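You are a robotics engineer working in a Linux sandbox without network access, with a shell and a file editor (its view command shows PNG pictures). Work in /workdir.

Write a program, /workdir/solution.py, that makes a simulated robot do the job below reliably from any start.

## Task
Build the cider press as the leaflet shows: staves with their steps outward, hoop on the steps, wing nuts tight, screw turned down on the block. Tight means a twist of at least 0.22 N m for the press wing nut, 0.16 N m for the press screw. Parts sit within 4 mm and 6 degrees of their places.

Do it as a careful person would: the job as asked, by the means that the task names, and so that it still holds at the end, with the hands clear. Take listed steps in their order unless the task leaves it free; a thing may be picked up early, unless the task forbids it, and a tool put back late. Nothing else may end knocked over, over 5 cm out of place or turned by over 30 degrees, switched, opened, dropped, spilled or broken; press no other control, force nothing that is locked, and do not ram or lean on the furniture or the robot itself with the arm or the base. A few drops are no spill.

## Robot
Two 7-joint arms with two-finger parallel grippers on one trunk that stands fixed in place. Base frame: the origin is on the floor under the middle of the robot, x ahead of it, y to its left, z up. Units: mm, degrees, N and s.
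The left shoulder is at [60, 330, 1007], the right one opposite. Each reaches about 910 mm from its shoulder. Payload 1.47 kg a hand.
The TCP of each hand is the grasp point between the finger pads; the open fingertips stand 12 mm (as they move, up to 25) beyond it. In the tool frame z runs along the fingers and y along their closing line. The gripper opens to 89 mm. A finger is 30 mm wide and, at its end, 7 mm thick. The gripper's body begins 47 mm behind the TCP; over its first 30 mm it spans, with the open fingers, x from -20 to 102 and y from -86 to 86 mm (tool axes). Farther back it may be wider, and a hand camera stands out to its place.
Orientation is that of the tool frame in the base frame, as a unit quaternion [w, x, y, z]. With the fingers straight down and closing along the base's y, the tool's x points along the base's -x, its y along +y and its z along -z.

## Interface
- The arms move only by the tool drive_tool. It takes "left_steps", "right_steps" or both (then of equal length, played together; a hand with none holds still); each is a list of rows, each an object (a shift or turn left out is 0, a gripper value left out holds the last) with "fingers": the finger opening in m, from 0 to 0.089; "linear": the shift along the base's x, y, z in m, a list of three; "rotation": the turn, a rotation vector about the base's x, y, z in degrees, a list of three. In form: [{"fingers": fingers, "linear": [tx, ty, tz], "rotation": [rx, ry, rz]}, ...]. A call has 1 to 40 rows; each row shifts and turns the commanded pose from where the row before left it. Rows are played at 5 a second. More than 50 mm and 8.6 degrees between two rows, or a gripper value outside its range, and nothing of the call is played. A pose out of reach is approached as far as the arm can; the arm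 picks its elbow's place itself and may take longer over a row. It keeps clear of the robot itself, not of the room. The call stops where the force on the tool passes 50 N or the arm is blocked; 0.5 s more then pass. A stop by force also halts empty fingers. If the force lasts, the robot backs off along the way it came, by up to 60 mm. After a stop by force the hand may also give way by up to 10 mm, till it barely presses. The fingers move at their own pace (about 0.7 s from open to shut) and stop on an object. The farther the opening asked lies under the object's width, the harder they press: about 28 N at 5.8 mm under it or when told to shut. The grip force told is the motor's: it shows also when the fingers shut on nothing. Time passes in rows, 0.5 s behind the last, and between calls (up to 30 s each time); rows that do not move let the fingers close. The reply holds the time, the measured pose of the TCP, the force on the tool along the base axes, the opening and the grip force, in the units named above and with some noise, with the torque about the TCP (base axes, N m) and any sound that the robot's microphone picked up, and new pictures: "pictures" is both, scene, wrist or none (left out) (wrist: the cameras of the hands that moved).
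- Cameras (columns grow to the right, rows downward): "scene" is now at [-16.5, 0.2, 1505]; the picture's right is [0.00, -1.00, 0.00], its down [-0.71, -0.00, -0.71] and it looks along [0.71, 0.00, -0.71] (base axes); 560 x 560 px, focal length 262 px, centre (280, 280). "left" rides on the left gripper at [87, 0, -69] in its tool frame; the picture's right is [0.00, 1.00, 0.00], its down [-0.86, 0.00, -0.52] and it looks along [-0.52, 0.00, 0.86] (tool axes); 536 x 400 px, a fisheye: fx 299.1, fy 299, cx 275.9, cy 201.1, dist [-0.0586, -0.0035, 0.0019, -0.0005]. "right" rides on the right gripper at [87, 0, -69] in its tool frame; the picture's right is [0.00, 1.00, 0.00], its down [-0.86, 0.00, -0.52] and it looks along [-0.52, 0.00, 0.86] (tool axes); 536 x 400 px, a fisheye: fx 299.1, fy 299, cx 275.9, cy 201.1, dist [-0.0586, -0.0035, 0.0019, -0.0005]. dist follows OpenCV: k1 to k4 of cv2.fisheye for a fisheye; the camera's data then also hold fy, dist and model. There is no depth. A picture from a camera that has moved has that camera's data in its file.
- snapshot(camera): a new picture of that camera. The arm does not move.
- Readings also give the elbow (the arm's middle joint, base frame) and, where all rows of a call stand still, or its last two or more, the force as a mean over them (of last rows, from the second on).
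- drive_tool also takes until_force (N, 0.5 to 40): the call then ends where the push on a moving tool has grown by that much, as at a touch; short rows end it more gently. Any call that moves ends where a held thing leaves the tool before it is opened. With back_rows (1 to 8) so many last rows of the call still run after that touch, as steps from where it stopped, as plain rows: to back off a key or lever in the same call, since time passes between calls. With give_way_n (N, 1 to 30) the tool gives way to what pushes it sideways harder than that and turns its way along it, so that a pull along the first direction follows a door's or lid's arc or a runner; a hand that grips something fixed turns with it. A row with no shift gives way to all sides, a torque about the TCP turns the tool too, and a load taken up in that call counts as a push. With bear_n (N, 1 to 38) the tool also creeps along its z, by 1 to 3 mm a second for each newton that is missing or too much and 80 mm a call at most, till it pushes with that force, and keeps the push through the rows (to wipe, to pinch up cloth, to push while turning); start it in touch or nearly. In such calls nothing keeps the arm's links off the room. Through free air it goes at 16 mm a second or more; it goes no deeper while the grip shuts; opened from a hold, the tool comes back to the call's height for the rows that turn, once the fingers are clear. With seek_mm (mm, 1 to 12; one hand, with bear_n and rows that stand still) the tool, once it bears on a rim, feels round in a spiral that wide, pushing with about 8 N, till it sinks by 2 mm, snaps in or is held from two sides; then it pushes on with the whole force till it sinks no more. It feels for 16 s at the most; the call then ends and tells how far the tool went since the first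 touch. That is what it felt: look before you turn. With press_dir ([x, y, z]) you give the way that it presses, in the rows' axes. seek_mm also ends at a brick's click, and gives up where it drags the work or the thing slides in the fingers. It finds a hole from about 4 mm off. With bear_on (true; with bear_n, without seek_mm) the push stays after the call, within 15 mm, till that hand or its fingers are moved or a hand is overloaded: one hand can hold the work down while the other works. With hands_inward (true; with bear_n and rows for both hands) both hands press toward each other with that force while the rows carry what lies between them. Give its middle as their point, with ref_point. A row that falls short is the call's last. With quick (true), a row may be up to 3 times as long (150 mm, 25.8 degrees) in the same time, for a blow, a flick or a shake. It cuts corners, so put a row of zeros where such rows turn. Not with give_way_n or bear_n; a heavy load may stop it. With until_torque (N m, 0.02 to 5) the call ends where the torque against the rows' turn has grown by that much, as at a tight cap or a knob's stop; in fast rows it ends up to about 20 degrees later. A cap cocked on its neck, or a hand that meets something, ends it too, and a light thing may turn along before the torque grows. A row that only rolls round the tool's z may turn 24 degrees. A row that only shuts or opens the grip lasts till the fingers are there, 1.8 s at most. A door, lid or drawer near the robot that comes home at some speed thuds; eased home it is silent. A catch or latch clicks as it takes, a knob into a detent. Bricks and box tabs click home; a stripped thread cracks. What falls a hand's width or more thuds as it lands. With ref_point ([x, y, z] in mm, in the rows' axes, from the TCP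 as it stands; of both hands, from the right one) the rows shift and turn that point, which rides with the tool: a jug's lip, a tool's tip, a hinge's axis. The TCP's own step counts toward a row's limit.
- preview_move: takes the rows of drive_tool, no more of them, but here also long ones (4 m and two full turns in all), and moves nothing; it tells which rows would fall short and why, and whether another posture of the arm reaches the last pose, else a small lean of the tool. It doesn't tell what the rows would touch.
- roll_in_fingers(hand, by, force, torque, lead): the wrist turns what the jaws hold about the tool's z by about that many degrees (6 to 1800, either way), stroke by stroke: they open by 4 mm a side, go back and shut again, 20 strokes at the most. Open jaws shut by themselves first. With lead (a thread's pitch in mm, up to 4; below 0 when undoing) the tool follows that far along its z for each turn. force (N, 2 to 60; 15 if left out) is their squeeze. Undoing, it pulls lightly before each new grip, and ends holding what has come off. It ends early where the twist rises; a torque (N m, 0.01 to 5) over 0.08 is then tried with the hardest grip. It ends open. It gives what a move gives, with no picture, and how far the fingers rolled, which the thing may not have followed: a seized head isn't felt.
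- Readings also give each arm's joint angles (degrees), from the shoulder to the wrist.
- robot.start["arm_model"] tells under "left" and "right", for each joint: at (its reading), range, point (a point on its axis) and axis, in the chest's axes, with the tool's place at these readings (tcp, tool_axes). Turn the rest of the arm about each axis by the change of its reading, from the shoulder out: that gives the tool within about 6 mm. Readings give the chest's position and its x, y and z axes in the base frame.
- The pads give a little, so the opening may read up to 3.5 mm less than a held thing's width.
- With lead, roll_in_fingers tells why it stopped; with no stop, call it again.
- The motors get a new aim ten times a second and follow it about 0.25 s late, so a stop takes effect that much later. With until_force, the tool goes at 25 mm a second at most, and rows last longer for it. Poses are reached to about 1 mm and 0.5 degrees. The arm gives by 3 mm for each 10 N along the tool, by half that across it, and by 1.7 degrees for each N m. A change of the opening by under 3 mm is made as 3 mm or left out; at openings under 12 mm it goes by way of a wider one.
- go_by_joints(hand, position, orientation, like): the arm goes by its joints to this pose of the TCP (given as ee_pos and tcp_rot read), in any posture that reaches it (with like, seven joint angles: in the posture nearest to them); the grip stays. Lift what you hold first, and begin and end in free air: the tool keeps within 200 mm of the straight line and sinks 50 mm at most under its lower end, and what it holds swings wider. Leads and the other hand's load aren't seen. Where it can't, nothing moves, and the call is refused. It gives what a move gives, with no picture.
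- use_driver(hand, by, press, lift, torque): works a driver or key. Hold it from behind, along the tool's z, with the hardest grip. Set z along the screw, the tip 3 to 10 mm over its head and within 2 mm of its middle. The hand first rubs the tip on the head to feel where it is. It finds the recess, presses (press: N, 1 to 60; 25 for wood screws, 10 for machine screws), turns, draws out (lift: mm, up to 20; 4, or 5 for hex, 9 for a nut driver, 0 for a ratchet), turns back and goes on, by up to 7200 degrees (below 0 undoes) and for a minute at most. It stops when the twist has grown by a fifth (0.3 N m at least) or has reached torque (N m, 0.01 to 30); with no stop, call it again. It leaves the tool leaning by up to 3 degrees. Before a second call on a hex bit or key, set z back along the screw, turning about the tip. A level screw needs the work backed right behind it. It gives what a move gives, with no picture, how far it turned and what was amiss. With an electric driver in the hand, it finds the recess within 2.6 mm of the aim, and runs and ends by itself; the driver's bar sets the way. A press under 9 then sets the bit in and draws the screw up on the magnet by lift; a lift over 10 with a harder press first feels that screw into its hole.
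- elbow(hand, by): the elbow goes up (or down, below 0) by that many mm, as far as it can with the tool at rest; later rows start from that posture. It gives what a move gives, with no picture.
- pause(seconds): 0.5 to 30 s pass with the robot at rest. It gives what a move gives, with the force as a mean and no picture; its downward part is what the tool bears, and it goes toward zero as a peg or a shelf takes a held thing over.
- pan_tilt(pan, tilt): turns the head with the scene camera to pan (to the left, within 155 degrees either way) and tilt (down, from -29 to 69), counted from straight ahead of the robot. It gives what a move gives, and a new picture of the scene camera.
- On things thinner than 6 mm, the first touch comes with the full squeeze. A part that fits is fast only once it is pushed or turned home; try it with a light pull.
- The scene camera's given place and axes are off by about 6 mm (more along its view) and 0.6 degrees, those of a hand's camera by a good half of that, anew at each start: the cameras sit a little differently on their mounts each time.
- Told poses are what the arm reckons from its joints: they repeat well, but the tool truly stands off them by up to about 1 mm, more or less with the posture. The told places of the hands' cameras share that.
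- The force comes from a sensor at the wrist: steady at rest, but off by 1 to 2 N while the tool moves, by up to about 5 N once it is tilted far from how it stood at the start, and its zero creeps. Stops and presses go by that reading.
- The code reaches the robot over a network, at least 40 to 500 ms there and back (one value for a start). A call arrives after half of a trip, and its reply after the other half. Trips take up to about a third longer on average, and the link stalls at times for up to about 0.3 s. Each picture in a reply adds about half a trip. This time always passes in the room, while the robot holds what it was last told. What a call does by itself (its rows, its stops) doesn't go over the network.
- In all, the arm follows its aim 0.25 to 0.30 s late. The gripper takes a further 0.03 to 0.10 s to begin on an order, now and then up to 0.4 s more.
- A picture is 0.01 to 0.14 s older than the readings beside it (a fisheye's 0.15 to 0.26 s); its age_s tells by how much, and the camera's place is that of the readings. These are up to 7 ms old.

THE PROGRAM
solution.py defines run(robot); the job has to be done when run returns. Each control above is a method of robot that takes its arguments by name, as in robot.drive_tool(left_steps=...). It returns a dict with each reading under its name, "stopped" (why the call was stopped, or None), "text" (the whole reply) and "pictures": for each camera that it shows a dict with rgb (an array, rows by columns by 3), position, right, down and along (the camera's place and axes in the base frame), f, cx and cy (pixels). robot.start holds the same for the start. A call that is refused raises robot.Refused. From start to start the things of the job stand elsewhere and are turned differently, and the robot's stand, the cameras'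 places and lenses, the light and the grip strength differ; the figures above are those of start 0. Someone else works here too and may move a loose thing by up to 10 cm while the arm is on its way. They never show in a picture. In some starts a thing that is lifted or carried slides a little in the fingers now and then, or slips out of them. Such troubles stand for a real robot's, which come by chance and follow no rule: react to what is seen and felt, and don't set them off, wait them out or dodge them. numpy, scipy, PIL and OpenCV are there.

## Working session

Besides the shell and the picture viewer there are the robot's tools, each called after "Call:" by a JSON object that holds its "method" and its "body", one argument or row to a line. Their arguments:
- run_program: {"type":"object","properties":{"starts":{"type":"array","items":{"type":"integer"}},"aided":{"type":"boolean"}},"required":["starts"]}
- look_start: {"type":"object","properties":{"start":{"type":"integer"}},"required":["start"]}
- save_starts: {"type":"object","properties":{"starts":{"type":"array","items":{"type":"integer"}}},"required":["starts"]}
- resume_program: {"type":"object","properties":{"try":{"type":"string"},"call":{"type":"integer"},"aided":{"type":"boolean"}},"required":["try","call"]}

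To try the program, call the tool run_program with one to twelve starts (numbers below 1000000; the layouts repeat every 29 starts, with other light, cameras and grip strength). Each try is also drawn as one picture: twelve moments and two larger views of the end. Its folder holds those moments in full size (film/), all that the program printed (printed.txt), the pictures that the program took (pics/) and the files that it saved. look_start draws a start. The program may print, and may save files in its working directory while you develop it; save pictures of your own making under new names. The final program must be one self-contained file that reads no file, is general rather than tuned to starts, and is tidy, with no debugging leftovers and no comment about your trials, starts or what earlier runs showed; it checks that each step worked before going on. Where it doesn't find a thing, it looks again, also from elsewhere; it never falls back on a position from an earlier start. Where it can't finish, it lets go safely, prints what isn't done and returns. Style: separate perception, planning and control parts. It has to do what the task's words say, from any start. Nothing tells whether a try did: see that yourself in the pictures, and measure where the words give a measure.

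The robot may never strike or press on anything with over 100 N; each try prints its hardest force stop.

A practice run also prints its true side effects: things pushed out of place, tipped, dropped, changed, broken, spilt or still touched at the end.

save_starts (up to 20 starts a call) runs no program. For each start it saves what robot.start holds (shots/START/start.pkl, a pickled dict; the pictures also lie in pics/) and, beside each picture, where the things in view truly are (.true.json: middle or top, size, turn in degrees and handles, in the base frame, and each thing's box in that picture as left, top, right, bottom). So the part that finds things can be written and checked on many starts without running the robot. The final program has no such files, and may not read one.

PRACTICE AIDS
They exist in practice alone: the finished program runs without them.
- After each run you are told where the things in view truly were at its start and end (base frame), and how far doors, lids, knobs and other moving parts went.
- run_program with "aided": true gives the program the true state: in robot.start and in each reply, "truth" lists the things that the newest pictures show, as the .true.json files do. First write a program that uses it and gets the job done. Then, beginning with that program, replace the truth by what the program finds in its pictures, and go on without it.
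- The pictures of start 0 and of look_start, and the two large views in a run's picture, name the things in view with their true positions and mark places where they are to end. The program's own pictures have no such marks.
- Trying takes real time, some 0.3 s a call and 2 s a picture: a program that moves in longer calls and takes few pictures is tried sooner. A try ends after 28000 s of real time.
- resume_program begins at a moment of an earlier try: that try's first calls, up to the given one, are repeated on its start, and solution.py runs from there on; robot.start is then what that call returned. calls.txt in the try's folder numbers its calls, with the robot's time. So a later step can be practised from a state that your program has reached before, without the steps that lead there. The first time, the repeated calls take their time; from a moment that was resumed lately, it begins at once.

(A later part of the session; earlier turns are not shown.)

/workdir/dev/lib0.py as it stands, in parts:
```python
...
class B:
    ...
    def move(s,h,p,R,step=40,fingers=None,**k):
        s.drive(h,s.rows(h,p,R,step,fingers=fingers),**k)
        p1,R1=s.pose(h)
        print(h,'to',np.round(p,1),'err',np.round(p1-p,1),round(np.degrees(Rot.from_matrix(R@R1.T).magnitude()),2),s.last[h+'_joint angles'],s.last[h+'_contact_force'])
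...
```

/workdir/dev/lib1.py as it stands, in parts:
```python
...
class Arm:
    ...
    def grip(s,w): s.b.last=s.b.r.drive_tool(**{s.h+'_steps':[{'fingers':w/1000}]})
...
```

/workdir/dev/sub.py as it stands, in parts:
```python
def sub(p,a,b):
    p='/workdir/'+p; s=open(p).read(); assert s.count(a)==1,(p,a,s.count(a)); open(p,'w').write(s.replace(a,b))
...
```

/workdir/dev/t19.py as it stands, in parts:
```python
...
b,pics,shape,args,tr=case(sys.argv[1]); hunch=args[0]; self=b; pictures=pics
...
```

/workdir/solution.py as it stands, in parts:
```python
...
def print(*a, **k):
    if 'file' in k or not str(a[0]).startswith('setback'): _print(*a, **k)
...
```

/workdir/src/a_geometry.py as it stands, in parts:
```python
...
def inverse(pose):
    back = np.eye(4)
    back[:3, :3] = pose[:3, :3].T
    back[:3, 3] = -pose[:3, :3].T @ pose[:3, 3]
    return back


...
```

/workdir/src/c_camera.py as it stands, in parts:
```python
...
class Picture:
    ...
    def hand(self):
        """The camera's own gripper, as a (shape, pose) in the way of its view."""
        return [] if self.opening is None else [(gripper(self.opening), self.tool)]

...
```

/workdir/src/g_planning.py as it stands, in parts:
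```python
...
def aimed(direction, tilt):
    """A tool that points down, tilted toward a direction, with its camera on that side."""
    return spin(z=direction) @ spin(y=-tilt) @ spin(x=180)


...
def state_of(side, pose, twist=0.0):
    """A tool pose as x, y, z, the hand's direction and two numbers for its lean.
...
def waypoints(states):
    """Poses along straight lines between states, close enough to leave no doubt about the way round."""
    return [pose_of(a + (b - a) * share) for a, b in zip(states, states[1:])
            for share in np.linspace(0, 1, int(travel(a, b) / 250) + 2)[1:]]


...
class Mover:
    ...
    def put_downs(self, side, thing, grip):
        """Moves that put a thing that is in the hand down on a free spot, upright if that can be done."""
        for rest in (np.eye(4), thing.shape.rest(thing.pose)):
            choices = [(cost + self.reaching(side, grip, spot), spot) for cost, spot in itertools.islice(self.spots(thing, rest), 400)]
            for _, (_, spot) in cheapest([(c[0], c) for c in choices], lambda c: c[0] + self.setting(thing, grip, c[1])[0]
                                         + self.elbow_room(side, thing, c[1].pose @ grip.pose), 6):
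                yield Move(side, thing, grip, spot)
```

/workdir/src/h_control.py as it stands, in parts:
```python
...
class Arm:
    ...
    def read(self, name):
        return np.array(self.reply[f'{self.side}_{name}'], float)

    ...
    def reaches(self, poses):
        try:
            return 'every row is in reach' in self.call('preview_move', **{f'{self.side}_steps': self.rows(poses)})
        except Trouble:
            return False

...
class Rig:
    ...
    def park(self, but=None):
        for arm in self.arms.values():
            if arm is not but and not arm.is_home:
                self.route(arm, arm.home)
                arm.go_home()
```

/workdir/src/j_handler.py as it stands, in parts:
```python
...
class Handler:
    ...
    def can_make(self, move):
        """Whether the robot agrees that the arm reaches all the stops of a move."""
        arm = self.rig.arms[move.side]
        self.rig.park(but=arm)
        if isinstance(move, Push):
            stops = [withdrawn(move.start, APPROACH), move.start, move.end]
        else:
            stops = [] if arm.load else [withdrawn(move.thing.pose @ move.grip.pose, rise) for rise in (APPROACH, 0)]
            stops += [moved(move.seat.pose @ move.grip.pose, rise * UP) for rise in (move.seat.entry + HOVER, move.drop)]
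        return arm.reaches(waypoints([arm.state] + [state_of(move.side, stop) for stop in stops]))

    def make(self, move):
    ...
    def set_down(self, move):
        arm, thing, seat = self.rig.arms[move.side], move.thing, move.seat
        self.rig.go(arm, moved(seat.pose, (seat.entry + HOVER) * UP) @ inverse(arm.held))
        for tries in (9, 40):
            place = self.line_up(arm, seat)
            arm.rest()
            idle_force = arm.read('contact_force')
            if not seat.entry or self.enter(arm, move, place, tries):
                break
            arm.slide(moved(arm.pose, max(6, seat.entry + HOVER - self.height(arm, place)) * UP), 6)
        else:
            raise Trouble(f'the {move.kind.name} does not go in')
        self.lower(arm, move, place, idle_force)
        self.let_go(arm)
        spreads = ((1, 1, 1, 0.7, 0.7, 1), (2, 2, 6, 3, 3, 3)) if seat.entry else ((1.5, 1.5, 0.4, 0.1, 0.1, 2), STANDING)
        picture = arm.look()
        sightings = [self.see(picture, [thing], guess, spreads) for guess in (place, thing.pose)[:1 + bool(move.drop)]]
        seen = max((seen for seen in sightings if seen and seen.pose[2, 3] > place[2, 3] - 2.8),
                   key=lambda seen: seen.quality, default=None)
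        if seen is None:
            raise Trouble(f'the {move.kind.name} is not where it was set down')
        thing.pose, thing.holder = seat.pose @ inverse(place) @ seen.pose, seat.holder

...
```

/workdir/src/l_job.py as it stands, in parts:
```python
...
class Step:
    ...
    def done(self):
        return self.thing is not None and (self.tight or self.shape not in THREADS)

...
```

```bash
cd /workdir; cat dev/sub.py; cat > /tmp/e1.py <<'E'
exec(open('dev/sub.py').read())
sub('src/g_planning.py', '''        """Moves that put a thing that is in the hand down on a free spot, upright if that can be done."""
        for rest in (np.eye(4), thing.shape.rest(thing.pose)):
''', '''        """Moves that put a held thing down on a free spot: upright, as it hangs, or as it lies under an upright hand."""
        for rest in (np.eye(4), *map(thing.shape.rest, (thing.pose, aimed(0, 0) @ inverse(grip.pose)))):
''')
sub('src/j_handler.py', '''        for tries in (9, 40):''', '''        for tries in (9, 40 if move.kind.pitch > 1 else 90):''')
sub('src/j_handler.py', '''        return arm.reaches(waypoints([arm.state] + [state_of(move.side, stop) for stop in stops]))
''', '''        stops = [state_of(move.side, stop) for stop in stops]
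        if arm.reaches(waypoints([arm.state, *stops])):
            return True
        if arm.load or arm.is_home:
            return False
        self.rig.park()
        return arm.reaches(waypoints([arm.state, *stops]))
''')
sub('src/j_handler.py', '''"""Whether the robot agrees that the arm reaches all the stops of a move."""''',
 '''"""Whether the robot agrees that the arm reaches all the stops of a move, if need be from its home posture."""''')
E
python3 /tmp/e1.py; cat src/c_camera.py src/d_calibrate.py
```

```text
def sub(p,a,b):
    p='/workdir/'+p; s=open(p).read(); assert s.count(a)==1,(p,a,s.count(a)); open(p,'w').write(s.replace(a,b))
def between(p,a,b,new):
    p='/workdir/'+p; s=open(p).read(); i=s.index(a); j=s.index(b,i) if b else len(s); open(p,'w').write(s[:i]+new+s[j:])


# ======================================================================================
# Perception: pictures, and fitting a shape's edges to them
# ======================================================================================

GAMMA = 2.2
WORK_AREA = ((492, 1010), (-600, 600))      # the stretch of x and y that the arms can work in


class Mount:
    """What is learnt about one camera: its error of place and its colour cast."""

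    def __init__(self):
        self.told = np.eye(4)       # the camera in the tool frame, as the robot tells it
        self.error = np.eye(4)      # the true camera in the frame of the told one
        self.table = None           # the table's tints


class Picture:
    """One picture with its lens and its place."""

    def __init__(self, data, mount, opening=None):
        self.light = cv2.GaussianBlur((np.asarray(data['rgb'], np.float32) / 255) ** GAMMA, (0, 0), 0.6)
        self.lights = [self.light]
        self.mount, self.opening = mount, opening
        self.told = shift(*data['position'])
        axes = np.column_stack([data['right'], data['down'], data['along']])
        self.told[:3, :3] = Rotation.from_matrix(axes).as_matrix()
        self.focal = np.array([data['f'], data.get('fy', data['f'])])
        self.centre = np.array([data['cx'], data['cy']])
        self.fisheye = data.get('dist') if data.get('model') == 'fisheye' else None
        self.size = np.array(self.light.shape[1::-1])
        self._colours = None

    @property
    def pose(self):
        return self.told @ self.mount.error

    @property
    def tool(self):
        return self.told @ inverse(self.mount.told)

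    def steadied(self, *others):
        """The picture with only those edges that others have at the same pixels: what rides with the hand."""
        picture = copy.copy(self)
        picture.lights = [self.light] + [other.light for other in others]
        return picture

    def lens(self, points):
        """Pixels of points that are given in the camera's frame."""
        if self.fisheye is None:
            return points[..., :2] / np.maximum(points[..., 2:], 1) * self.focal + self.centre
        off = np.hypot(points[..., 0], points[..., 1]) + 1e-9
        angle = np.minimum(np.arctan2(off, points[..., 2]), 1.5)
        bent = angle * np.polyval([*self.fisheye[::-1], 1], angle ** 2)
        return points[..., :2] * (bent / off)[..., None] * self.focal + self.centre

    def project(self, points):
        return self.lens(carry(inverse(self.pose), points))

    def rays(self, pixels):
        """Unit rays through pixels, in the camera's frame."""
        flat = (pixels - self.centre) / self.focal
        bent = np.linalg.norm(flat, axis=-1, keepdims=True) + 1e-9
        angle = np.arctan(bent) if self.fisheye is None else bent
        for _ in range(0 if self.fisheye is None else 6):
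            angle = bent / np.polyval([*self.fisheye[::-1], 1], angle ** 2)
        return np.concatenate([flat / bent * np.sin(angle), np.cos(angle)], -1)

    def shows(self, pixels, border=4):
        inside = ((pixels > border) & (pixels < self.size - 1 - border)).all(-1)
        return inside if self.fisheye is None else inside & (np.linalg.norm(pixels - self.size / 2, axis=-1) < 285)

    def hand(self):
        """The camera's own gripper, as a (shape, pose) in the way of its view."""
        return [] if self.opening is None else [(gripper(self.opening), self.tool)]

    def tints(self):
        """Per pixel: the log ratios of red and blue to green, and the log brightness."""
        logs = np.log(self.light + 0.004) / GAMMA
        return np.dstack([logs[..., 0] - logs[..., 1], logs[..., 2] - logs[..., 1], logs.mean(-1)])

    def free(self, blockers=()):
        """Per pixel: 1 where neither the hand nor one of the blockers covers the view."""
        pace = 4
        grid = np.stack(np.meshgrid(*[np.arange(0.0, n + pace, pace) for n in self.size]), -1)
        rays = self.rays(grid).reshape(-1, 3)
        free = self.shows(grid, -2 * pace).ravel()
        for shape, pose in [*self.hand(), *blockers]:
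            back = inverse(pose) @ self.pose
            free[free] = np.isinf(shape.hit(back[:3, 3], rays[free] @ back[:3, :3].T)[0])
        free = cv2.erode(free.reshape(grid.shape[:2]).astype(np.float32), np.ones((3, 3)))
        return np.kron(free, np.ones((pace, pace), np.float32))[pace // 2:, pace // 2:][:self.size[1], :self.size[0]]

    def colours(self):
        """How much each pixel looks like each stuff, from 0 to 1."""
        if self._colours is None:
            red, blue, bright = np.moveaxis(self.tints() - self.mount.table, -1, 0)
            table = ramp(np.hypot(red, 0.7 * blue), 0.1, 0.05)
            around = [cv2.resize(cv2.GaussianBlur(cv2.resize(a, None, fx=0.25, fy=0.25, interpolation=cv2.INTER_AREA),
                                                  (0, 0), 10), tuple(self.size))
                      for a in ((table + 1e-3) * bright, table + 1e-3)]
            bright = bright - around[0] / around[1]
            painted = ramp(red + 1.3 * blue, 0.3, 0.5) * ramp(red, 0.35, 0.55)
            warm = ramp(red, 0.1, 0.2) * ramp(blue - 0.15 * red, -0.07, -0.2) * (1 - painted)
            plain = (1 - warm) * (1 - painted)
            grey = np.clip(red + blue, 0, 0.4)
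            dark = np.maximum(ramp(0.8 * grey - bright, 0.6, 0.9), ramp(grey, 0.1, 0.2) * ramp(bright, 0.1, -0.1))
            steel = np.maximum(ramp(bright + 0.7 * grey, 0.3, 0.5), 0.7 * ramp(grey, 0.1, 0.2))
            self._colours = {'table': table, 'print': 1 - table, 'wood': warm, 'brass': warm, 'red': painted,
                             'dark': plain * dark, 'steel': plain * steel}
        return self._colours


def ramp(value, none, full):
    return np.clip((value - none) / (full - none), 0, 1)


def sample(image, pixels):
    pixels = pixels.astype(np.float32)
    return cv2.remap(image, pixels[..., 0], pixels[..., 1], cv2.INTER_LINEAR, borderMode=cv2.BORDER_REPLICATE)


class Outline:
    """The edges of a shape that one picture should show, and where they are found in it."""
    PACE = 0.5

    def __init__(self, picture, shape, pose, blockers=(), spacing=2.5):
        self.picture = picture
        local = inverse(picture.pose) @ pose
        eye = inverse(local)[:3, 3]
        points, along = shape.edges(eye, spacing * np.linalg.norm(eye - shape.middle) / picture.focal[0])
        self.points, self.along = points, along
        pixels, normal, length = self.project(local)
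        far = np.linalg.norm(points - eye, axis=1)
        rays = picture.rays(np.vstack([pixels + k * normal for k in (0, -0.7, 0.7, -2.5, 2.5)]))
        count = len(points)
        depth, stuff = (a.reshape(3, count) for a in shape.hit(eye, rays[:3 * count] @ local[:3, :3]))
        depth = np.minimum(depth, 1e5)
        crease = np.abs(depth[1] + depth[2] - 2 * far) > 0.25 * far / picture.focal[0]
        crease = depth[1:].max(0) == 1e5 if shape.plain else crease | (stuff[1] != stuff[2])
        keep = (depth[0] > far - 0.5) & crease & picture.shows(pixels)
        share = np.minimum(length * far / picture.focal[0], 1)      # an edge seen end on counts for less
        keep &= np.diff(np.floor(np.cumsum(share)), prepend=0) > 0
        for other, other_pose in blockers:
            back = inverse(other_pose) @ picture.pose
            hidden = other.hit(back[:3, 3], rays[3 * count:] @ back[:3, :3].T)[0].reshape(2, count)
            keep &= hidden.min(0) > far - 6
        self.keep = keep  # DEV
        self.points, self.along = points[keep], along[keep]
        self.found = self.normal = np.zeros((keep.sum(), 2))
        self.strength = np.zeros(keep.sum())

    def project(self, local):
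        """Pixels, edge normals and pixels per mm of edge, for a pose in the camera's frame."""
        pixels = self.picture.lens(carry(local, self.points))
        run = (self.picture.lens(carry(local, self.points + 0.1 * self.along)) - pixels) / 0.1
        length = np.linalg.norm(run, axis=1) + 1e-9
        return pixels, run[:, ::-1] * [1, -1] / length[:, None], length

    def scan(self, local, reach):
        """Colour contrast along each edge normal, out to `reach` pixels either way."""
        self.found, self.normal, _ = self.project(local)
        steps = np.arange(-reach - 0.5, reach + 0.51, self.PACE)
        lines = self.found[:, None] + steps[:, None] * self.normal[:, None]
        run = self.normal[:, None, ::-1] * [1, -1]
        contrasts = []
        for image in self.picture.lights:
            light = sum(sample(image, lines + k * run) for k in (-1, 0, 1)) / 3
            slope = np.linalg.norm(light[:, 2:] - light[:, :-2], axis=-1)
            contrasts.append(slope * 100 / GAMMA / (light.mean((1, 2))[:, None] + 0.15 ** GAMMA * 2))
        return np.min(contrasts, axis=0)

    def match(self, local, reach):
        """Moves each edge point onto the clearest edge near it."""
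        slope = self.scan(local, reach)
        steps = np.arange(-reach, reach + 0.01, self.PACE)[1:-1]
        before, here, after = slope[:, :-2], slope[:, 1:-1], slope[:, 2:]
        peak = (here > before) & (here >= after)
        best = (peak * np.sqrt(here) * np.exp(-1.5 * (steps / reach) ** 2)).argmax(1)
        before, here, after, peak = (a[np.arange(len(best)), best] for a in (before, here, after, peak))
        fine = np.clip((before - after) / np.minimum(2 * (before - 2 * here + after), -1e-6), -1, 1)
        self.found = self.found + (steps[best] + self.PACE * fine)[:, None] * self.normal
        self.strength = peak * np.clip((here - 3) / 9, 0, 1)

    def misses(self, local):
        return ((self.picture.lens(carry(local, self.points)) - self.found) * self.normal).sum(1)


class Fit:
    """Finds the numbers x for which outlines lie best on their pictures' edges.

    place(x) gives each outline's pose in its camera's frame, and spread is how far from 0
    each number is expected to lie.
    """

    def __init__(self, outlines, place, spread):
        self.used = [k for k, outline in enumerate(outlines) if len(outline.points) > 3]
        self.outlines, self.place = outlines, place
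        self.spread = np.array(spread, float)
        self.x, self.error = np.zeros(len(spread)), self.spread
        self.support = self.count = 0

    def each(self, x):
        poses = self.place(x)
        return [(self.outlines[k], poses[k]) for k in self.used]

    def misses(self, x):
        return np.concatenate([outline.misses(pose) for outline, pose in self.each(x)])

    def slopes(self):
        here = self.misses(self.x)
        return here, np.column_stack([(self.misses(self.x + 0.01 * unit) - here) / 0.01
                                      for unit in np.eye(len(self.x))])

    def search(self, reach=14):
        """Tries many values within the spread for the one with most contrast under the edges."""
        if self.used:
            contrast = np.vstack([outline.scan(pose, reach) for outline, pose in self.each(self.x)])
            contrast = np.sqrt(np.minimum(contrast, 30))
            slopes = self.slopes()[1]
            some = np.arange(0, len(slopes), 1 + len(slopes) // 400)
            dice, best = np.random.default_rng(0), np.zeros(len(self.x))
            for share in (1.0, 0.3):
                tries = np.vstack([best, best + dice.normal(size=(2500, len(best))) * self.spread * share])
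                at = np.rint((tries @ slopes[some].T + reach) / Outline.PACE).astype(int)
                score = contrast[some, np.clip(at, 0, contrast.shape[1] - 1)].mean(1)
                best = tries[(score - 0.02 * ((tries / self.spread) ** 2).sum(1)).argmax()]
            self.x = self.x + best
        return self

    def settle(self, reaches=(3, 2.5, 2, 2), scales=(2.0, 1.0, 0.6, 0.6)):
        """Least squares in which misses beyond the scales count little; a reach of 0 keeps the edges matched before."""
        for reach in reaches if self.used else ():
            for outline, pose in self.each(self.x) if reach else ():
                outline.match(pose, reach)
            strength = np.concatenate([self.outlines[k].strength for k in self.used])
            misses, slopes = self.slopes()
            step = np.zeros(len(self.x))
            for scale in scales:
                weight = strength / (1 + ((misses + slopes @ step) / scale) ** 2)
                normal = slopes.T @ (slopes * weight[:, None]) + np.diag(self.spread ** -2)
                step = -np.linalg.solve(normal, slopes.T @ (weight * misses) + self.x / self.spread ** 2)
            self.x = self.x + step
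            self.error = np.sqrt(np.diag(np.linalg.inv(normal)))
            self.count = len(strength)
            self.support = np.mean(strength * (np.abs(misses + slopes @ step) < 0.9))
        return self


def learn_table_colour(pictures, height):
    """Most of the table top is bare, so its commonest tint is its own."""
    spots = np.array([[x, y, height] for x in np.arange(*WORK_AREA[0], 8) for y in np.arange(*WORK_AREA[1], 8)])
    for mount in {id(p.mount): p.mount for p in pictures}.values():
        views = [(p, p.project(spots)) for p in pictures if p.mount is mount]
        tints = [sample(p.tints(), pixels[None])[0] for p, pixels in views]
        seen = [p.shows(pixels) & (sample(p.free(), pixels[None])[0] > 0.5) for p, pixels in views]
        weight = np.concatenate([(1 / np.maximum(sum(seen), 1))[shown] for shown in seen])
        tints = np.vstack([tint[shown] for tint, shown in zip(tints, seen)])
        near = np.linalg.norm(tints[::len(tints) // 200, None, :2] - tints[:, :2], axis=-1) < 0.06
        mount.table = np.median(tints[near[(near @ weight).argmax()]], axis=0)


def small_move(x):
    return shift(*x[:3]) @ spin(*x[3:6])


def trace(picture, shape, pose, blockers, spread, reach):
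    """Lays a shape's outline on its edges in one picture; gives the fit, the outline and the pose that it shows."""
    outline, back = Outline(picture, shape, pose, blockers), inverse(picture.pose)
    fit = Fit([outline], lambda x: [back @ nudged(pose, x)], np.repeat(spread, 3)).search(reach).settle()
    return fit, outline, nudged(pose, fit.x)


def trace_fingers(pictures):
    """The same for the fingers in all pictures of one camera; they are so near that they may seem far off their place."""
    steady, shape = pictures[0].steadied(*pictures[1:]), fingers(pictures[0].opening)
    starts = carry(spin(*turn_between(np.eye(4), steady.told)), list(itertools.product((-5, 0, 5), (-5, 0, 5), range(-18, 19, 6))))
    _, _, pose = max((trace(steady, shape, moved(steady.tool, start), [], (2.5, 0.05), 24) for start in starts),
                     key=lambda traced: traced[0].support)
    return [trace(picture, shape, picture.tool @ inverse(steady.tool) @ pose, [], (0.7, 0.3), 6) for picture in pictures]


def calibrate(pictures, press):
    """Finds the hand cameras' errors of place, and with them the true pose of the press.

    Each picture shows the press, which stands still, and the fingers, which ride with the camera.
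    """
    mounts = list({id(p.mount): p.mount for p in pictures}.values())
    on_press, on_hand = [], []
    for mount in mounts:
        own = [picture for picture in pictures if picture.mount is mount]
        for group, traces in ((on_press, [trace(p, PRESS, press, p.hand(), (4, 0.4), 28) for p in own]), (on_hand, trace_fingers(own))):
            good = [outline for fit, outline, _ in traces if fit.support > 0.55 and fit.count > 60]
            if len(good) < 2:
                return None
            group += good

    def unpack(x):
        errors = {id(m): small_move(x[4 + 6 * k:]) for k, m in enumerate(mounts)}
        return nudged(press, np.r_[x[:3], 0, 0, x[3]]), errors, x[4 + 6 * len(mounts):].reshape(-1, 3)

    def place(x):
        pose, errors, wobble = unpack(x)
        return ([inverse(moved(o.picture.told, w) @ errors[id(o.picture.mount)]) @ pose
                 for o, w in zip(on_press, wobble)]
                + [inverse(o.picture.mount.told @ errors[id(o.picture.mount)]) for o in on_hand])

    spread = [30, 30, 30, 10] + [5, 5, 9, 0.6, 0.6, 0.6] * len(mounts) + [0.15] * 3 * len(on_press)
    fit = Fit(on_press + on_hand, place, spread).settle((0, 0), (30, 10, 4)).settle((0, 0, 0))
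    if fit.support < 0.6:
        return None
    pose, errors, _ = unpack(fit.x)
    for mount in mounts:
        mount.error = errors[id(mount)]
    return pose
```

```bash
cd /workdir; cat src/e_search.py; cat build.py; ls runs | sed 's/_start/ /' | awk '{a[$1]=a[$1]" "$2} END{for(k in a) print k, a[k]}' | sort | tail -12
```

```text
# ======================================================================================
# Perception: finding things
# ======================================================================================

SURE = 0.2                          # least quality of a sighting that is believed
SHARP = 0.38                        # least share of its edges that a thing shows
SHINY = {NUT: 0.35, SCREW: 0.3}     # the same for bright steel, which mirrors the table


def agreement(pictures, shape, pose, blockers):
    """How well the pictures show the shape's colours where it would be, from 0 to 1."""
    points = carry(pose, shape.skin(round(2 + shape.size / 12)))
    values = [np.zeros(1)]
    for picture in pictures:
        pixels, eye = picture.project(points), picture.pose[:3, 3]
        rays = (points - eye) / np.linalg.norm(points - eye, axis=1, keepdims=True)
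        hits = [other.hit(carry(inverse(at), eye), rays @ at[:3, :3])
                for other, at in [(shape, pose), *picture.hand(), *blockers]]
        depth, stuff = hits[0]
        shown = picture.shows(pixels) & (depth <= np.min([hit[0] for hit in hits], axis=0))
        values += [sample(image, pixels[None])[0][shown & (stuff == name)] for name, image in picture.colours().items()]
    return np.concatenate(values).mean()


class Sighting:
    """A shape's pose, improved from a guess by fitting its edges to pictures.

    The spread tells how far off the guess may be: three shifts and three turns in the frame `axes`,
    or else along the base axes through the shape's middle.
    """

    def __init__(self, pictures, shape, guess, spread, blockers, axes=None):
        axes = shift(*carry(guess, shape.middle)) if axes is None else axes
        spread, self.pose = np.array(spread, float), guess
        backs = [inverse(picture.pose) @ axes for picture in pictures]
        near = min(np.linalg.norm(back[:3, 3]) for back in backs)
        reach = np.clip(2.5 * 300 / near * (spread[:3].max() + np.radians(spread[3:].max()) * shape.size), 4, 40)
        for first in (True, False):
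            start = inverse(axes) @ self.pose
            outlines = [Outline(picture, shape, self.pose, [*picture.hand(), *blockers]) for picture in pictures]
            fit = Fit(outlines, lambda x: [back @ small_move(x) @ start for back in backs], spread)
            fit.search(round(reach)).settle() if first else fit.settle((2, 2))
            self.pose = axes @ small_move(fit.x) @ start
        self.support, self.count, self.error = fit.support, fit.count, fit.error
        self.agreement = agreement(pictures, shape, self.pose, blockers)
        self.quality = self.support * self.agreement * min(1, self.count / 20)
        self.sharp = self.quality > SURE / 2 and self.support > SHINY.get(shape, SHARP)


def probes(shape, rest, cell):
    """Points that tell a resting shape from what is round it: rows of x, y, z and weight for each stuff."""
    half = np.ceil((shape.size + np.linalg.norm(carry(rest, shape.middle)[:2])) / cell) + 6
    side = np.arange(-half, half + 1) * cell
    spots = np.stack(np.meshgrid(side, side, [0.0]), -1).reshape(-1, 3)
    sky = 1e5 * UP
    depth, stuff = shape.hit(carry(inverse(rest), sky), (spots - sky) / sky[2] @ rest[:3, :3])
    inside = np.isfinite(depth)
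    storey = max(10, 4 * cell)
    spots[inside, 2] = storey * np.round((sky[2] - depth[inside]) / storey)
    away, nearest = distance_transform_edt(~inside.reshape(len(side), -1), return_indices=True)
    spots[:, 2] = spots[:, 2].reshape(away.shape)[tuple(nearest)].ravel()
    band = (away.ravel() > 1) & (away.ravel() < 4.5)
    names = [name for name in sorted(set(stuff[inside]) - {None})]
    share = {name: np.mean(stuff[inside] == name) for name in names}
    found = {name: np.column_stack([spots, (stuff == name) / inside.sum()])[inside & (stuff == name)] for name in names}
    main = max(share, key=share.get)
    found[main] = np.vstack([found[main], np.column_stack([spots, band / -band.sum()])[band]])
    return found


def overhead(pictures, masks, grid, stuff):
    """How much each of the points in a grid looks like a stuff; near and steep views count most."""
    total, weights = 0.0, 1e-3
    for picture, mask in zip(pictures, masks):
        pixels, line = picture.project(grid), picture.pose[:3, 3] - grid
        weight = sample(mask, pixels) * picture.shows(pixels) * (300 * line[..., 2] / (line ** 2).sum(-1)) ** 4
        total, weights = total + weight * sample(picture.colours()[stuff], pixels), weights + weight
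    return np.float32(total / weights)


def proposals(pictures, shape, rest, area, blockers, count):
    """The likeliest poses for a shape that lies as in `rest`, but anywhere in the area and turned any way."""
    cell = np.clip(shape.size / 25, 1.5, 5)
    marks = probes(shape, shift(z=-rest[2, 3]) @ rest, cell)
    half = int(max(np.linalg.norm(rows[:, :2], axis=1).max() for rows in marks.values()) / cell) + 2
    xs, ys = (np.arange(low - half * cell, high + half * cell, cell) for low, high in area)
    grid = np.stack(np.meshgrid(xs, ys, [rest[2, 3]], indexing='ij'), -1)[:, :, 0]
    masks = [picture.free(blockers) for picture in pictures]
    layers = [(overhead(pictures, masks, grid + z * UP, stuff), rows[rows[:, 2] == z])
              for stuff, rows in marks.items() for z in np.unique(rows[:, 2])
              if np.abs(rows[rows[:, 2] == z, 3]).sum() > 0.03]
    turns = np.arange(0, shape.period, 7.5)
    scores = np.zeros((len(turns), len(xs) - 2 * half, len(ys) - 2 * half), np.float32)
    for score, turn in zip(scores, turns):
        for image, rows in layers:
            kernel = np.zeros((2 * half + 1, 2 * half + 1), np.float32)
            at = np.rint(carry(spin(z=turn), rows[:, :3]) / cell).astype(int) + half
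            np.add.at(kernel, (at[:, 0], at[:, 1]), rows[:, 3])
            score += cv2.matchTemplate(image, kernel, cv2.TM_CCORR)
    found = []
    for _ in range(count):
        k, i, j = np.unravel_index(scores.argmax(), scores.shape)
        found.append((scores[k, i, j], shift(xs[i + half], ys[j + half]) @ spin(z=turns[k]) @ rest))
        alike = np.abs(wrap(turns - turns[k], shape.period)) < 25
        scores[alike, max(i - 4, 0):i + 5, max(j - 4, 0):j + 5] = -1
    return found


class Chart:
    """What the known things and the table should show in a picture, at every second pixel."""
    PACE = 2
    BINS = np.array([[-0.4, 1.3, 56], [-1.1, 0.6, 44], [-1.8, 1.2, 30]])     # from, to and count for each tint

    def __init__(self, picture, things, height):
        self.picture = picture
        grid = np.stack(np.meshgrid(*[np.arange(0.0, n, self.PACE) for n in picture.size]), -1)
        rays = picture.rays(grid).reshape(-1, 3) @ picture.pose[:3, :3].T
        eye = picture.pose[:3, 3]
        depths = [(height - eye[2]) / np.minimum(rays[:, 2], -1e-3)]
        depths += [shape.hit(carry(inverse(pose), eye), rays @ pose[:3, :3])[0] for shape, pose in things]
        self.depth = np.float32(np.min(depths, axis=0).reshape(grid.shape[:2]))
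        self.free = picture.free()[::self.PACE, ::self.PACE]
        nearest, shapes = np.argmin(depths, axis=0), [None] + [shape for shape, _ in things]
        spots = eye + rays * depths[0][:, None]
        beside = np.any([(spots[:, k] < low) | (spots[:, k] > high) for k, (low, high) in enumerate(WORK_AREA)], axis=0)
        self.beside = (beside & (nearest == 0)).reshape(self.depth.shape)
        self.masks = {shape: np.uint8(np.isin(nearest, [k for k, other in enumerate(shapes) if other is shape])).reshape(self.depth.shape)
                      for shape in shapes}
        low, high, count = self.BINS.T
        tints = picture.tints()[::self.PACE, ::self.PACE] - picture.mount.table
        self.bins = tuple(np.moveaxis(np.clip((tints - low) / (high - low) * count, 0, count - 1).astype(int), -1, 0))

    def novelty(self, shape, palettes):
        """Per pixel: from -1 where it looks like what is known to be there, to 1 where it looks like the shape."""
        stuffs = {piece.stuff for piece in shape.pieces}
        like = np.max([self.picture.colours()[stuff] for stuff in stuffs], axis=0)[::self.PACE, ::self.PACE]
        new = 2e-4 * like + (palettes[shape][self.bins] if shape in palettes else 0)
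        old = 3e-5 + np.max([cv2.dilate(mask, np.ones((3, 3))) * palettes[known][self.bins]
                             for known, mask in self.masks.items() if known in palettes], axis=0)
        novelty = (new - old) / (new + old)
        return np.float32(np.where(self.beside, np.minimum(novelty, 0.3), novelty))


def learn_palettes(charts):
    """How common each colour is on each shape; None stands for the table."""
    palettes = {}
    for shape in charts[0].masks:
        counts = np.zeros(Chart.BINS[:, 2].astype(int))
        for chart in charts:
            inside = (cv2.erode(chart.masks[shape], np.ones((2, 2))) > 0) & (chart.free > 0) & ~chart.beside
            np.add.at(counts, tuple(bins[inside] for bins in chart.bins), 1)
        palettes[shape] = gaussian_filter(counts, 1.0) / (counts.sum() + 20)
    return palettes


class Traces:
    """Where in a box of space the pictures show a shape's colours that nothing known accounts for."""

    def __init__(self, charts, palettes, shape, low, high, cell):
        self.shape, self.low, self.cell = shape, np.array(low, float), cell
        xs, ys, zs = (np.arange(a, b, cell) for a, b in zip(low, high))
        floor = np.stack(np.meshgrid(xs, ys, [0.0], indexing='ij'), -1)[:, :, 0]
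        total, weights = np.zeros((2, len(xs), len(ys), len(zs)), np.float32)
        for chart in charts:
            novelty, picture = chart.novelty(shape, palettes), chart.picture
            for k, z in enumerate(zs):
                pixels, far = picture.project(floor + z * UP), np.linalg.norm(floor + z * UP - picture.pose[:3, 3], axis=-1)
                at = pixels / Chart.PACE
                weight = picture.shows(pixels) * sample(chart.free, at) * (far < sample(chart.depth, at) + 2) * 300 / far
                total[..., k] += weight * sample(novelty, at)
                weights[..., k] += weight
        self.scores = np.pad(total / (weights + 0.6) - 0.3 * np.exp(-weights), 1, constant_values=-1)
        self.dice = np.random.default_rng(0)
        points = shape.middle + (shape.extent + 8) * self.dice.uniform(-1, 1, (30000, 3))
        distance = shape.distance(points)
        self.inside = points[distance < -0.7][:120] - shape.middle
        self.shell = points[(distance > 3) & (distance < 7)][:80] - shape.middle

    def worth(self, turns, places):
        """How well the shape, turned and with its middle at each place, fills the traces."""
        def mean(points):
            at = np.rint((points @ turns.transpose(0, 2, 1) + places[:, None] - self.low) / self.cell).astype(int) + 1
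            return self.scores[tuple(np.moveaxis(np.clip(at, 0, np.array(self.scores.shape) - 1), -1, 0))].mean(1)
        return mean(self.inside) - 0.3 * mean(self.shell).clip(-0.5)

    def climb(self, turns, places, scale):
        """Improves poses by random steps; gives (worth, pose) pairs, the best first."""
        worth = self.worth(turns, places)
        for share in np.geomspace(scale, 0.08, 90):
            angles = self.dice.normal(size=places.shape) * share * np.minimum(0.5, 6 / self.shape.extent[[1, 2, 0]].clip(self.shape.extent[[2, 0, 1]]))
            new_turns = turns @ Rotation.from_rotvec(angles).as_matrix()
            new_places = places + self.dice.normal(size=places.shape) * 5 * share
            new_worth = self.worth(new_turns, new_places)
            better = new_worth > worth
            turns[better], places[better], worth[better] = new_turns[better], new_places[better], new_worth[better]
        poses = np.tile(np.eye(4), (len(worth), 1, 1))
        poses[:, :3, :3], poses[:, :3, 3] = turns, places - turns @ self.shape.middle
        return [(worth[k], poses[k]) for k in np.argsort(-worth)]

    def guesses(self):
        """Poses that fill the traces well, as (worth, pose) pairs, the best first."""
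        chance = gaussian_filter(self.scores, 1.0)[1:-1, 1:-1, 1:-1].clip(1e-3).astype(float) ** 3
        cells = np.unravel_index(self.dice.choice(chance.size, 20000, p=chance.ravel() / chance.sum()), chance.shape)
        turns = Rotation.from_quat(self.dice.normal(size=(20000, 4)) * np.where(np.arange(20000)[:, None] % 4, 1, [0.1, 0.1, 1, 1])).as_matrix()
        anchors = self.inside[self.dice.integers(len(self.inside), size=20000)]
        places = self.low + np.column_stack(cells) * self.cell - np.einsum('nij,nj->ni', turns, anchors)
        best = np.argsort(-np.concatenate([self.worth(turns[k:k + 4000], places[k:k + 4000]) for k in range(0, 20000, 4000)]))[:400]
        return self.climb(turns[best], places[best], 1.5)

    def variants(self, count):
        """The best guess, and the other ways round in which the shape could lie there."""
        guesses = self.guesses()
        top, pose = guesses[0]
        turns = np.repeat(pose[:3, :3] @ Rotation.create_group('O').as_matrix(), 3, axis=0)
        guesses += self.climb(turns, np.tile(carry(pose, self.shape.middle), (len(turns), 1)), 0.6)
        skin, kept = self.shape.skin(), []
        for worth, pose in sorted(guesses, key=lambda guess: -guess[0]):
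            if len(kept) < count and worth > top - 0.25 and all(
                    self.shape.distance(carry(inverse(other) @ pose, skin)).max() > 4.5 for other in kept):
                kept.append(pose)
        return kept
#!/usr/bin/env python3
"""build.py -> final solution.py;   build.py dbg ["last=5,drop={step:row},only=[steps],state=('run',step)"] -> with the development wrapper"""
import sys,glob,base64,pickle,zlib
s=''.join(open(f).read() for f in sorted(glob.glob('/workdir/src/[a-z]_*.py')))
if len(sys.argv)>1:
    o=eval('dict(%s)'%(sys.argv[2] if len(sys.argv)>2 else ''))
    if 'state' in o:
        raw=open(f'/workdir/runs/{o["state"][0]}/state{o["state"][1]:04d}.pkl','rb').read(); print('resume at call',o['state'][1]); o['state']=base64.b64encode(raw)
    s+=f'\nOPT={o!r}\n'+open('/workdir/dev/dbg.py').read()
else: s=''.join(l for l in s.splitlines(True) if '# DEV' not in l)
open('/workdir/solution.py','w').write(s); compile(s,'solution.py','exec')
019  0 1 2 3 4 5
020  2 3 4 5
021  0 1
022  0 1 2 3 4 5
023  0 2 4 6
024  1 10 11 7 8 9
025  10
026  11 12 13 14 15 16
027  17
028  11 12 13 14 15 16
029  10 17 18 19 6 7 8 9
030  0 1 19 6 7 9
```

```bash
cd /workdir; ./build.py; awk 'length>120 {print FILENAME":"FNR": "length}' src/*.py | sed 's/src\///' | tr '\n' ' '; echo; grep -n DEV src/*.py; python3 - <<'E'
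import ast,re,collections
src=open('/workdir/solution.py').read(); t=ast.parse(src)
words=collections.Counter(re.findall(r'[A-Za-z_]\w*',src))
for n in ast.walk(t):
    if isinstance(n,(ast.FunctionDef,ast.ClassDef)) and words[n.name]<2: print('unused def',n.name)
    if isinstance(n,ast.Name) and isinstance(n.ctx,ast.Store) and words[n.id]<2: print('unused name',n.id,n.lineno)
st={n.attr for n in ast.walk(t) if isinstance(n,ast.Attribute) and isinstance(n.ctx,ast.Store)}
ld={n.attr for n in ast.walk(t) if isinstance(n,ast.Attribute) and isinstance(n.ctx,ast.Load)}
print('attrs never read',st-ld)
for f in ast.walk(t):
    if isinstance(f,ast.FunctionDef):
        loads={n.id for n in ast.walk(f) if isinstance(n,ast.Name) and isinstance(n.ctx,ast.Load)}
        names={n.id for n in ast.walk(f) if isinstance(n,ast.Name) and isinstance(n.ctx,ast.Store)}|{a.arg for a in f.args.args}
        u=names-loads-{'_','self'}
        if u: print(f.name,f.lineno,u)
E
python3 -c "import pyflakes" 2>&1; python3 -c "import pycodestyle" 2>&1; grep -n '\.error' src/*.py | cut -c1-140
```

```text
a_geometry.py:205: 124 a_geometry.py:207: 121 b_shapes.py:73: 123 d_calibrate.py:28: 122 d_calibrate.py:30: 131 d_calibrate.py:33: 121 d_calibrate.py:45: 136 e_search.py:129: 138 e_search.py:169: 124 e_search.py:171: 121 e_search.py:192: 151 e_search.py:206: 144 e_search.py:209: 132 f_bench.py:138: 121 f_bench.py:141: 133 f_bench.py:147: 128 f_bench.py:167: 121 f_bench.py:180: 125 f_bench.py:181: 129 f_bench.py:188: 128 f_bench.py:189: 121 g_planning.py:40: 140 g_planning.py:104: 123 g_planning.py:106: 141 g_planning.py:109: 128 g_planning.py:144: 123 g_planning.py:174: 130 g_planning.py:297: 127 g_planning.py:324: 121 g_planning.py:400: 129 g_planning.py:415: 122 g_planning.py:428: 122 g_planning.py:437: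 127 g_planning.py:519: 123 g_planning.py:525: 126 g_planning.py:537: 123 g_planning.py:557: 121 g_planning.py:559: 135 g_planning.py:560: 122 h_control.py:76: 126 h_control.py:92: 125 h_control.py:110: 137 i_lookout.py:26: 133 i_lookout.py:78: 122 j_handler.py:44: 123 j_handler.py:76: 121 j_handler.py:146: 122 j_handler.py:169: 125 j_handler.py:211: 121 j_handler.py:214: 122 j_handler.py:230: 122 j_handler.py:251: 121 k_fork.py:41: 122 k_fork.py:52: 126 k_fork.py:69: 121 
src/c_camera.py:150:        self.keep = keep  # DEV
attrs never read set()
calibrate 654 {'group'}
proposals 769 {'score'}
edges 123 {'eye'}
Traceback (most recent call last):
  File "<string>", line 1, in <module>
    import pyflakes
ModuleNotFoundError: No module named 'pyflakes'
Traceback (most recent call last):
  File "<string>", line 1, in <module>
    import pycodestyle
ModuleNotFoundError: No module named 'pycodestyle'
src/c_camera.py:16:        self.error = np.eye(4)      # the true camera in the frame of the told one
src/c_camera.py:38:        return self.told @ self.mount.error
src/c_camera.py:202:        self.x, self.error = np.zeros(len(spread)), self.spread
src/c_camera.py:246:            self.error = np.sqrt(np.diag(np.linalg.inv(normal)))
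src/d_calibrate.py:67:        mount.error = errors[id(mount)]
src/e_search.py:46:        self.support, self.count, self.error = fit.support, fit.count, fit.error
```

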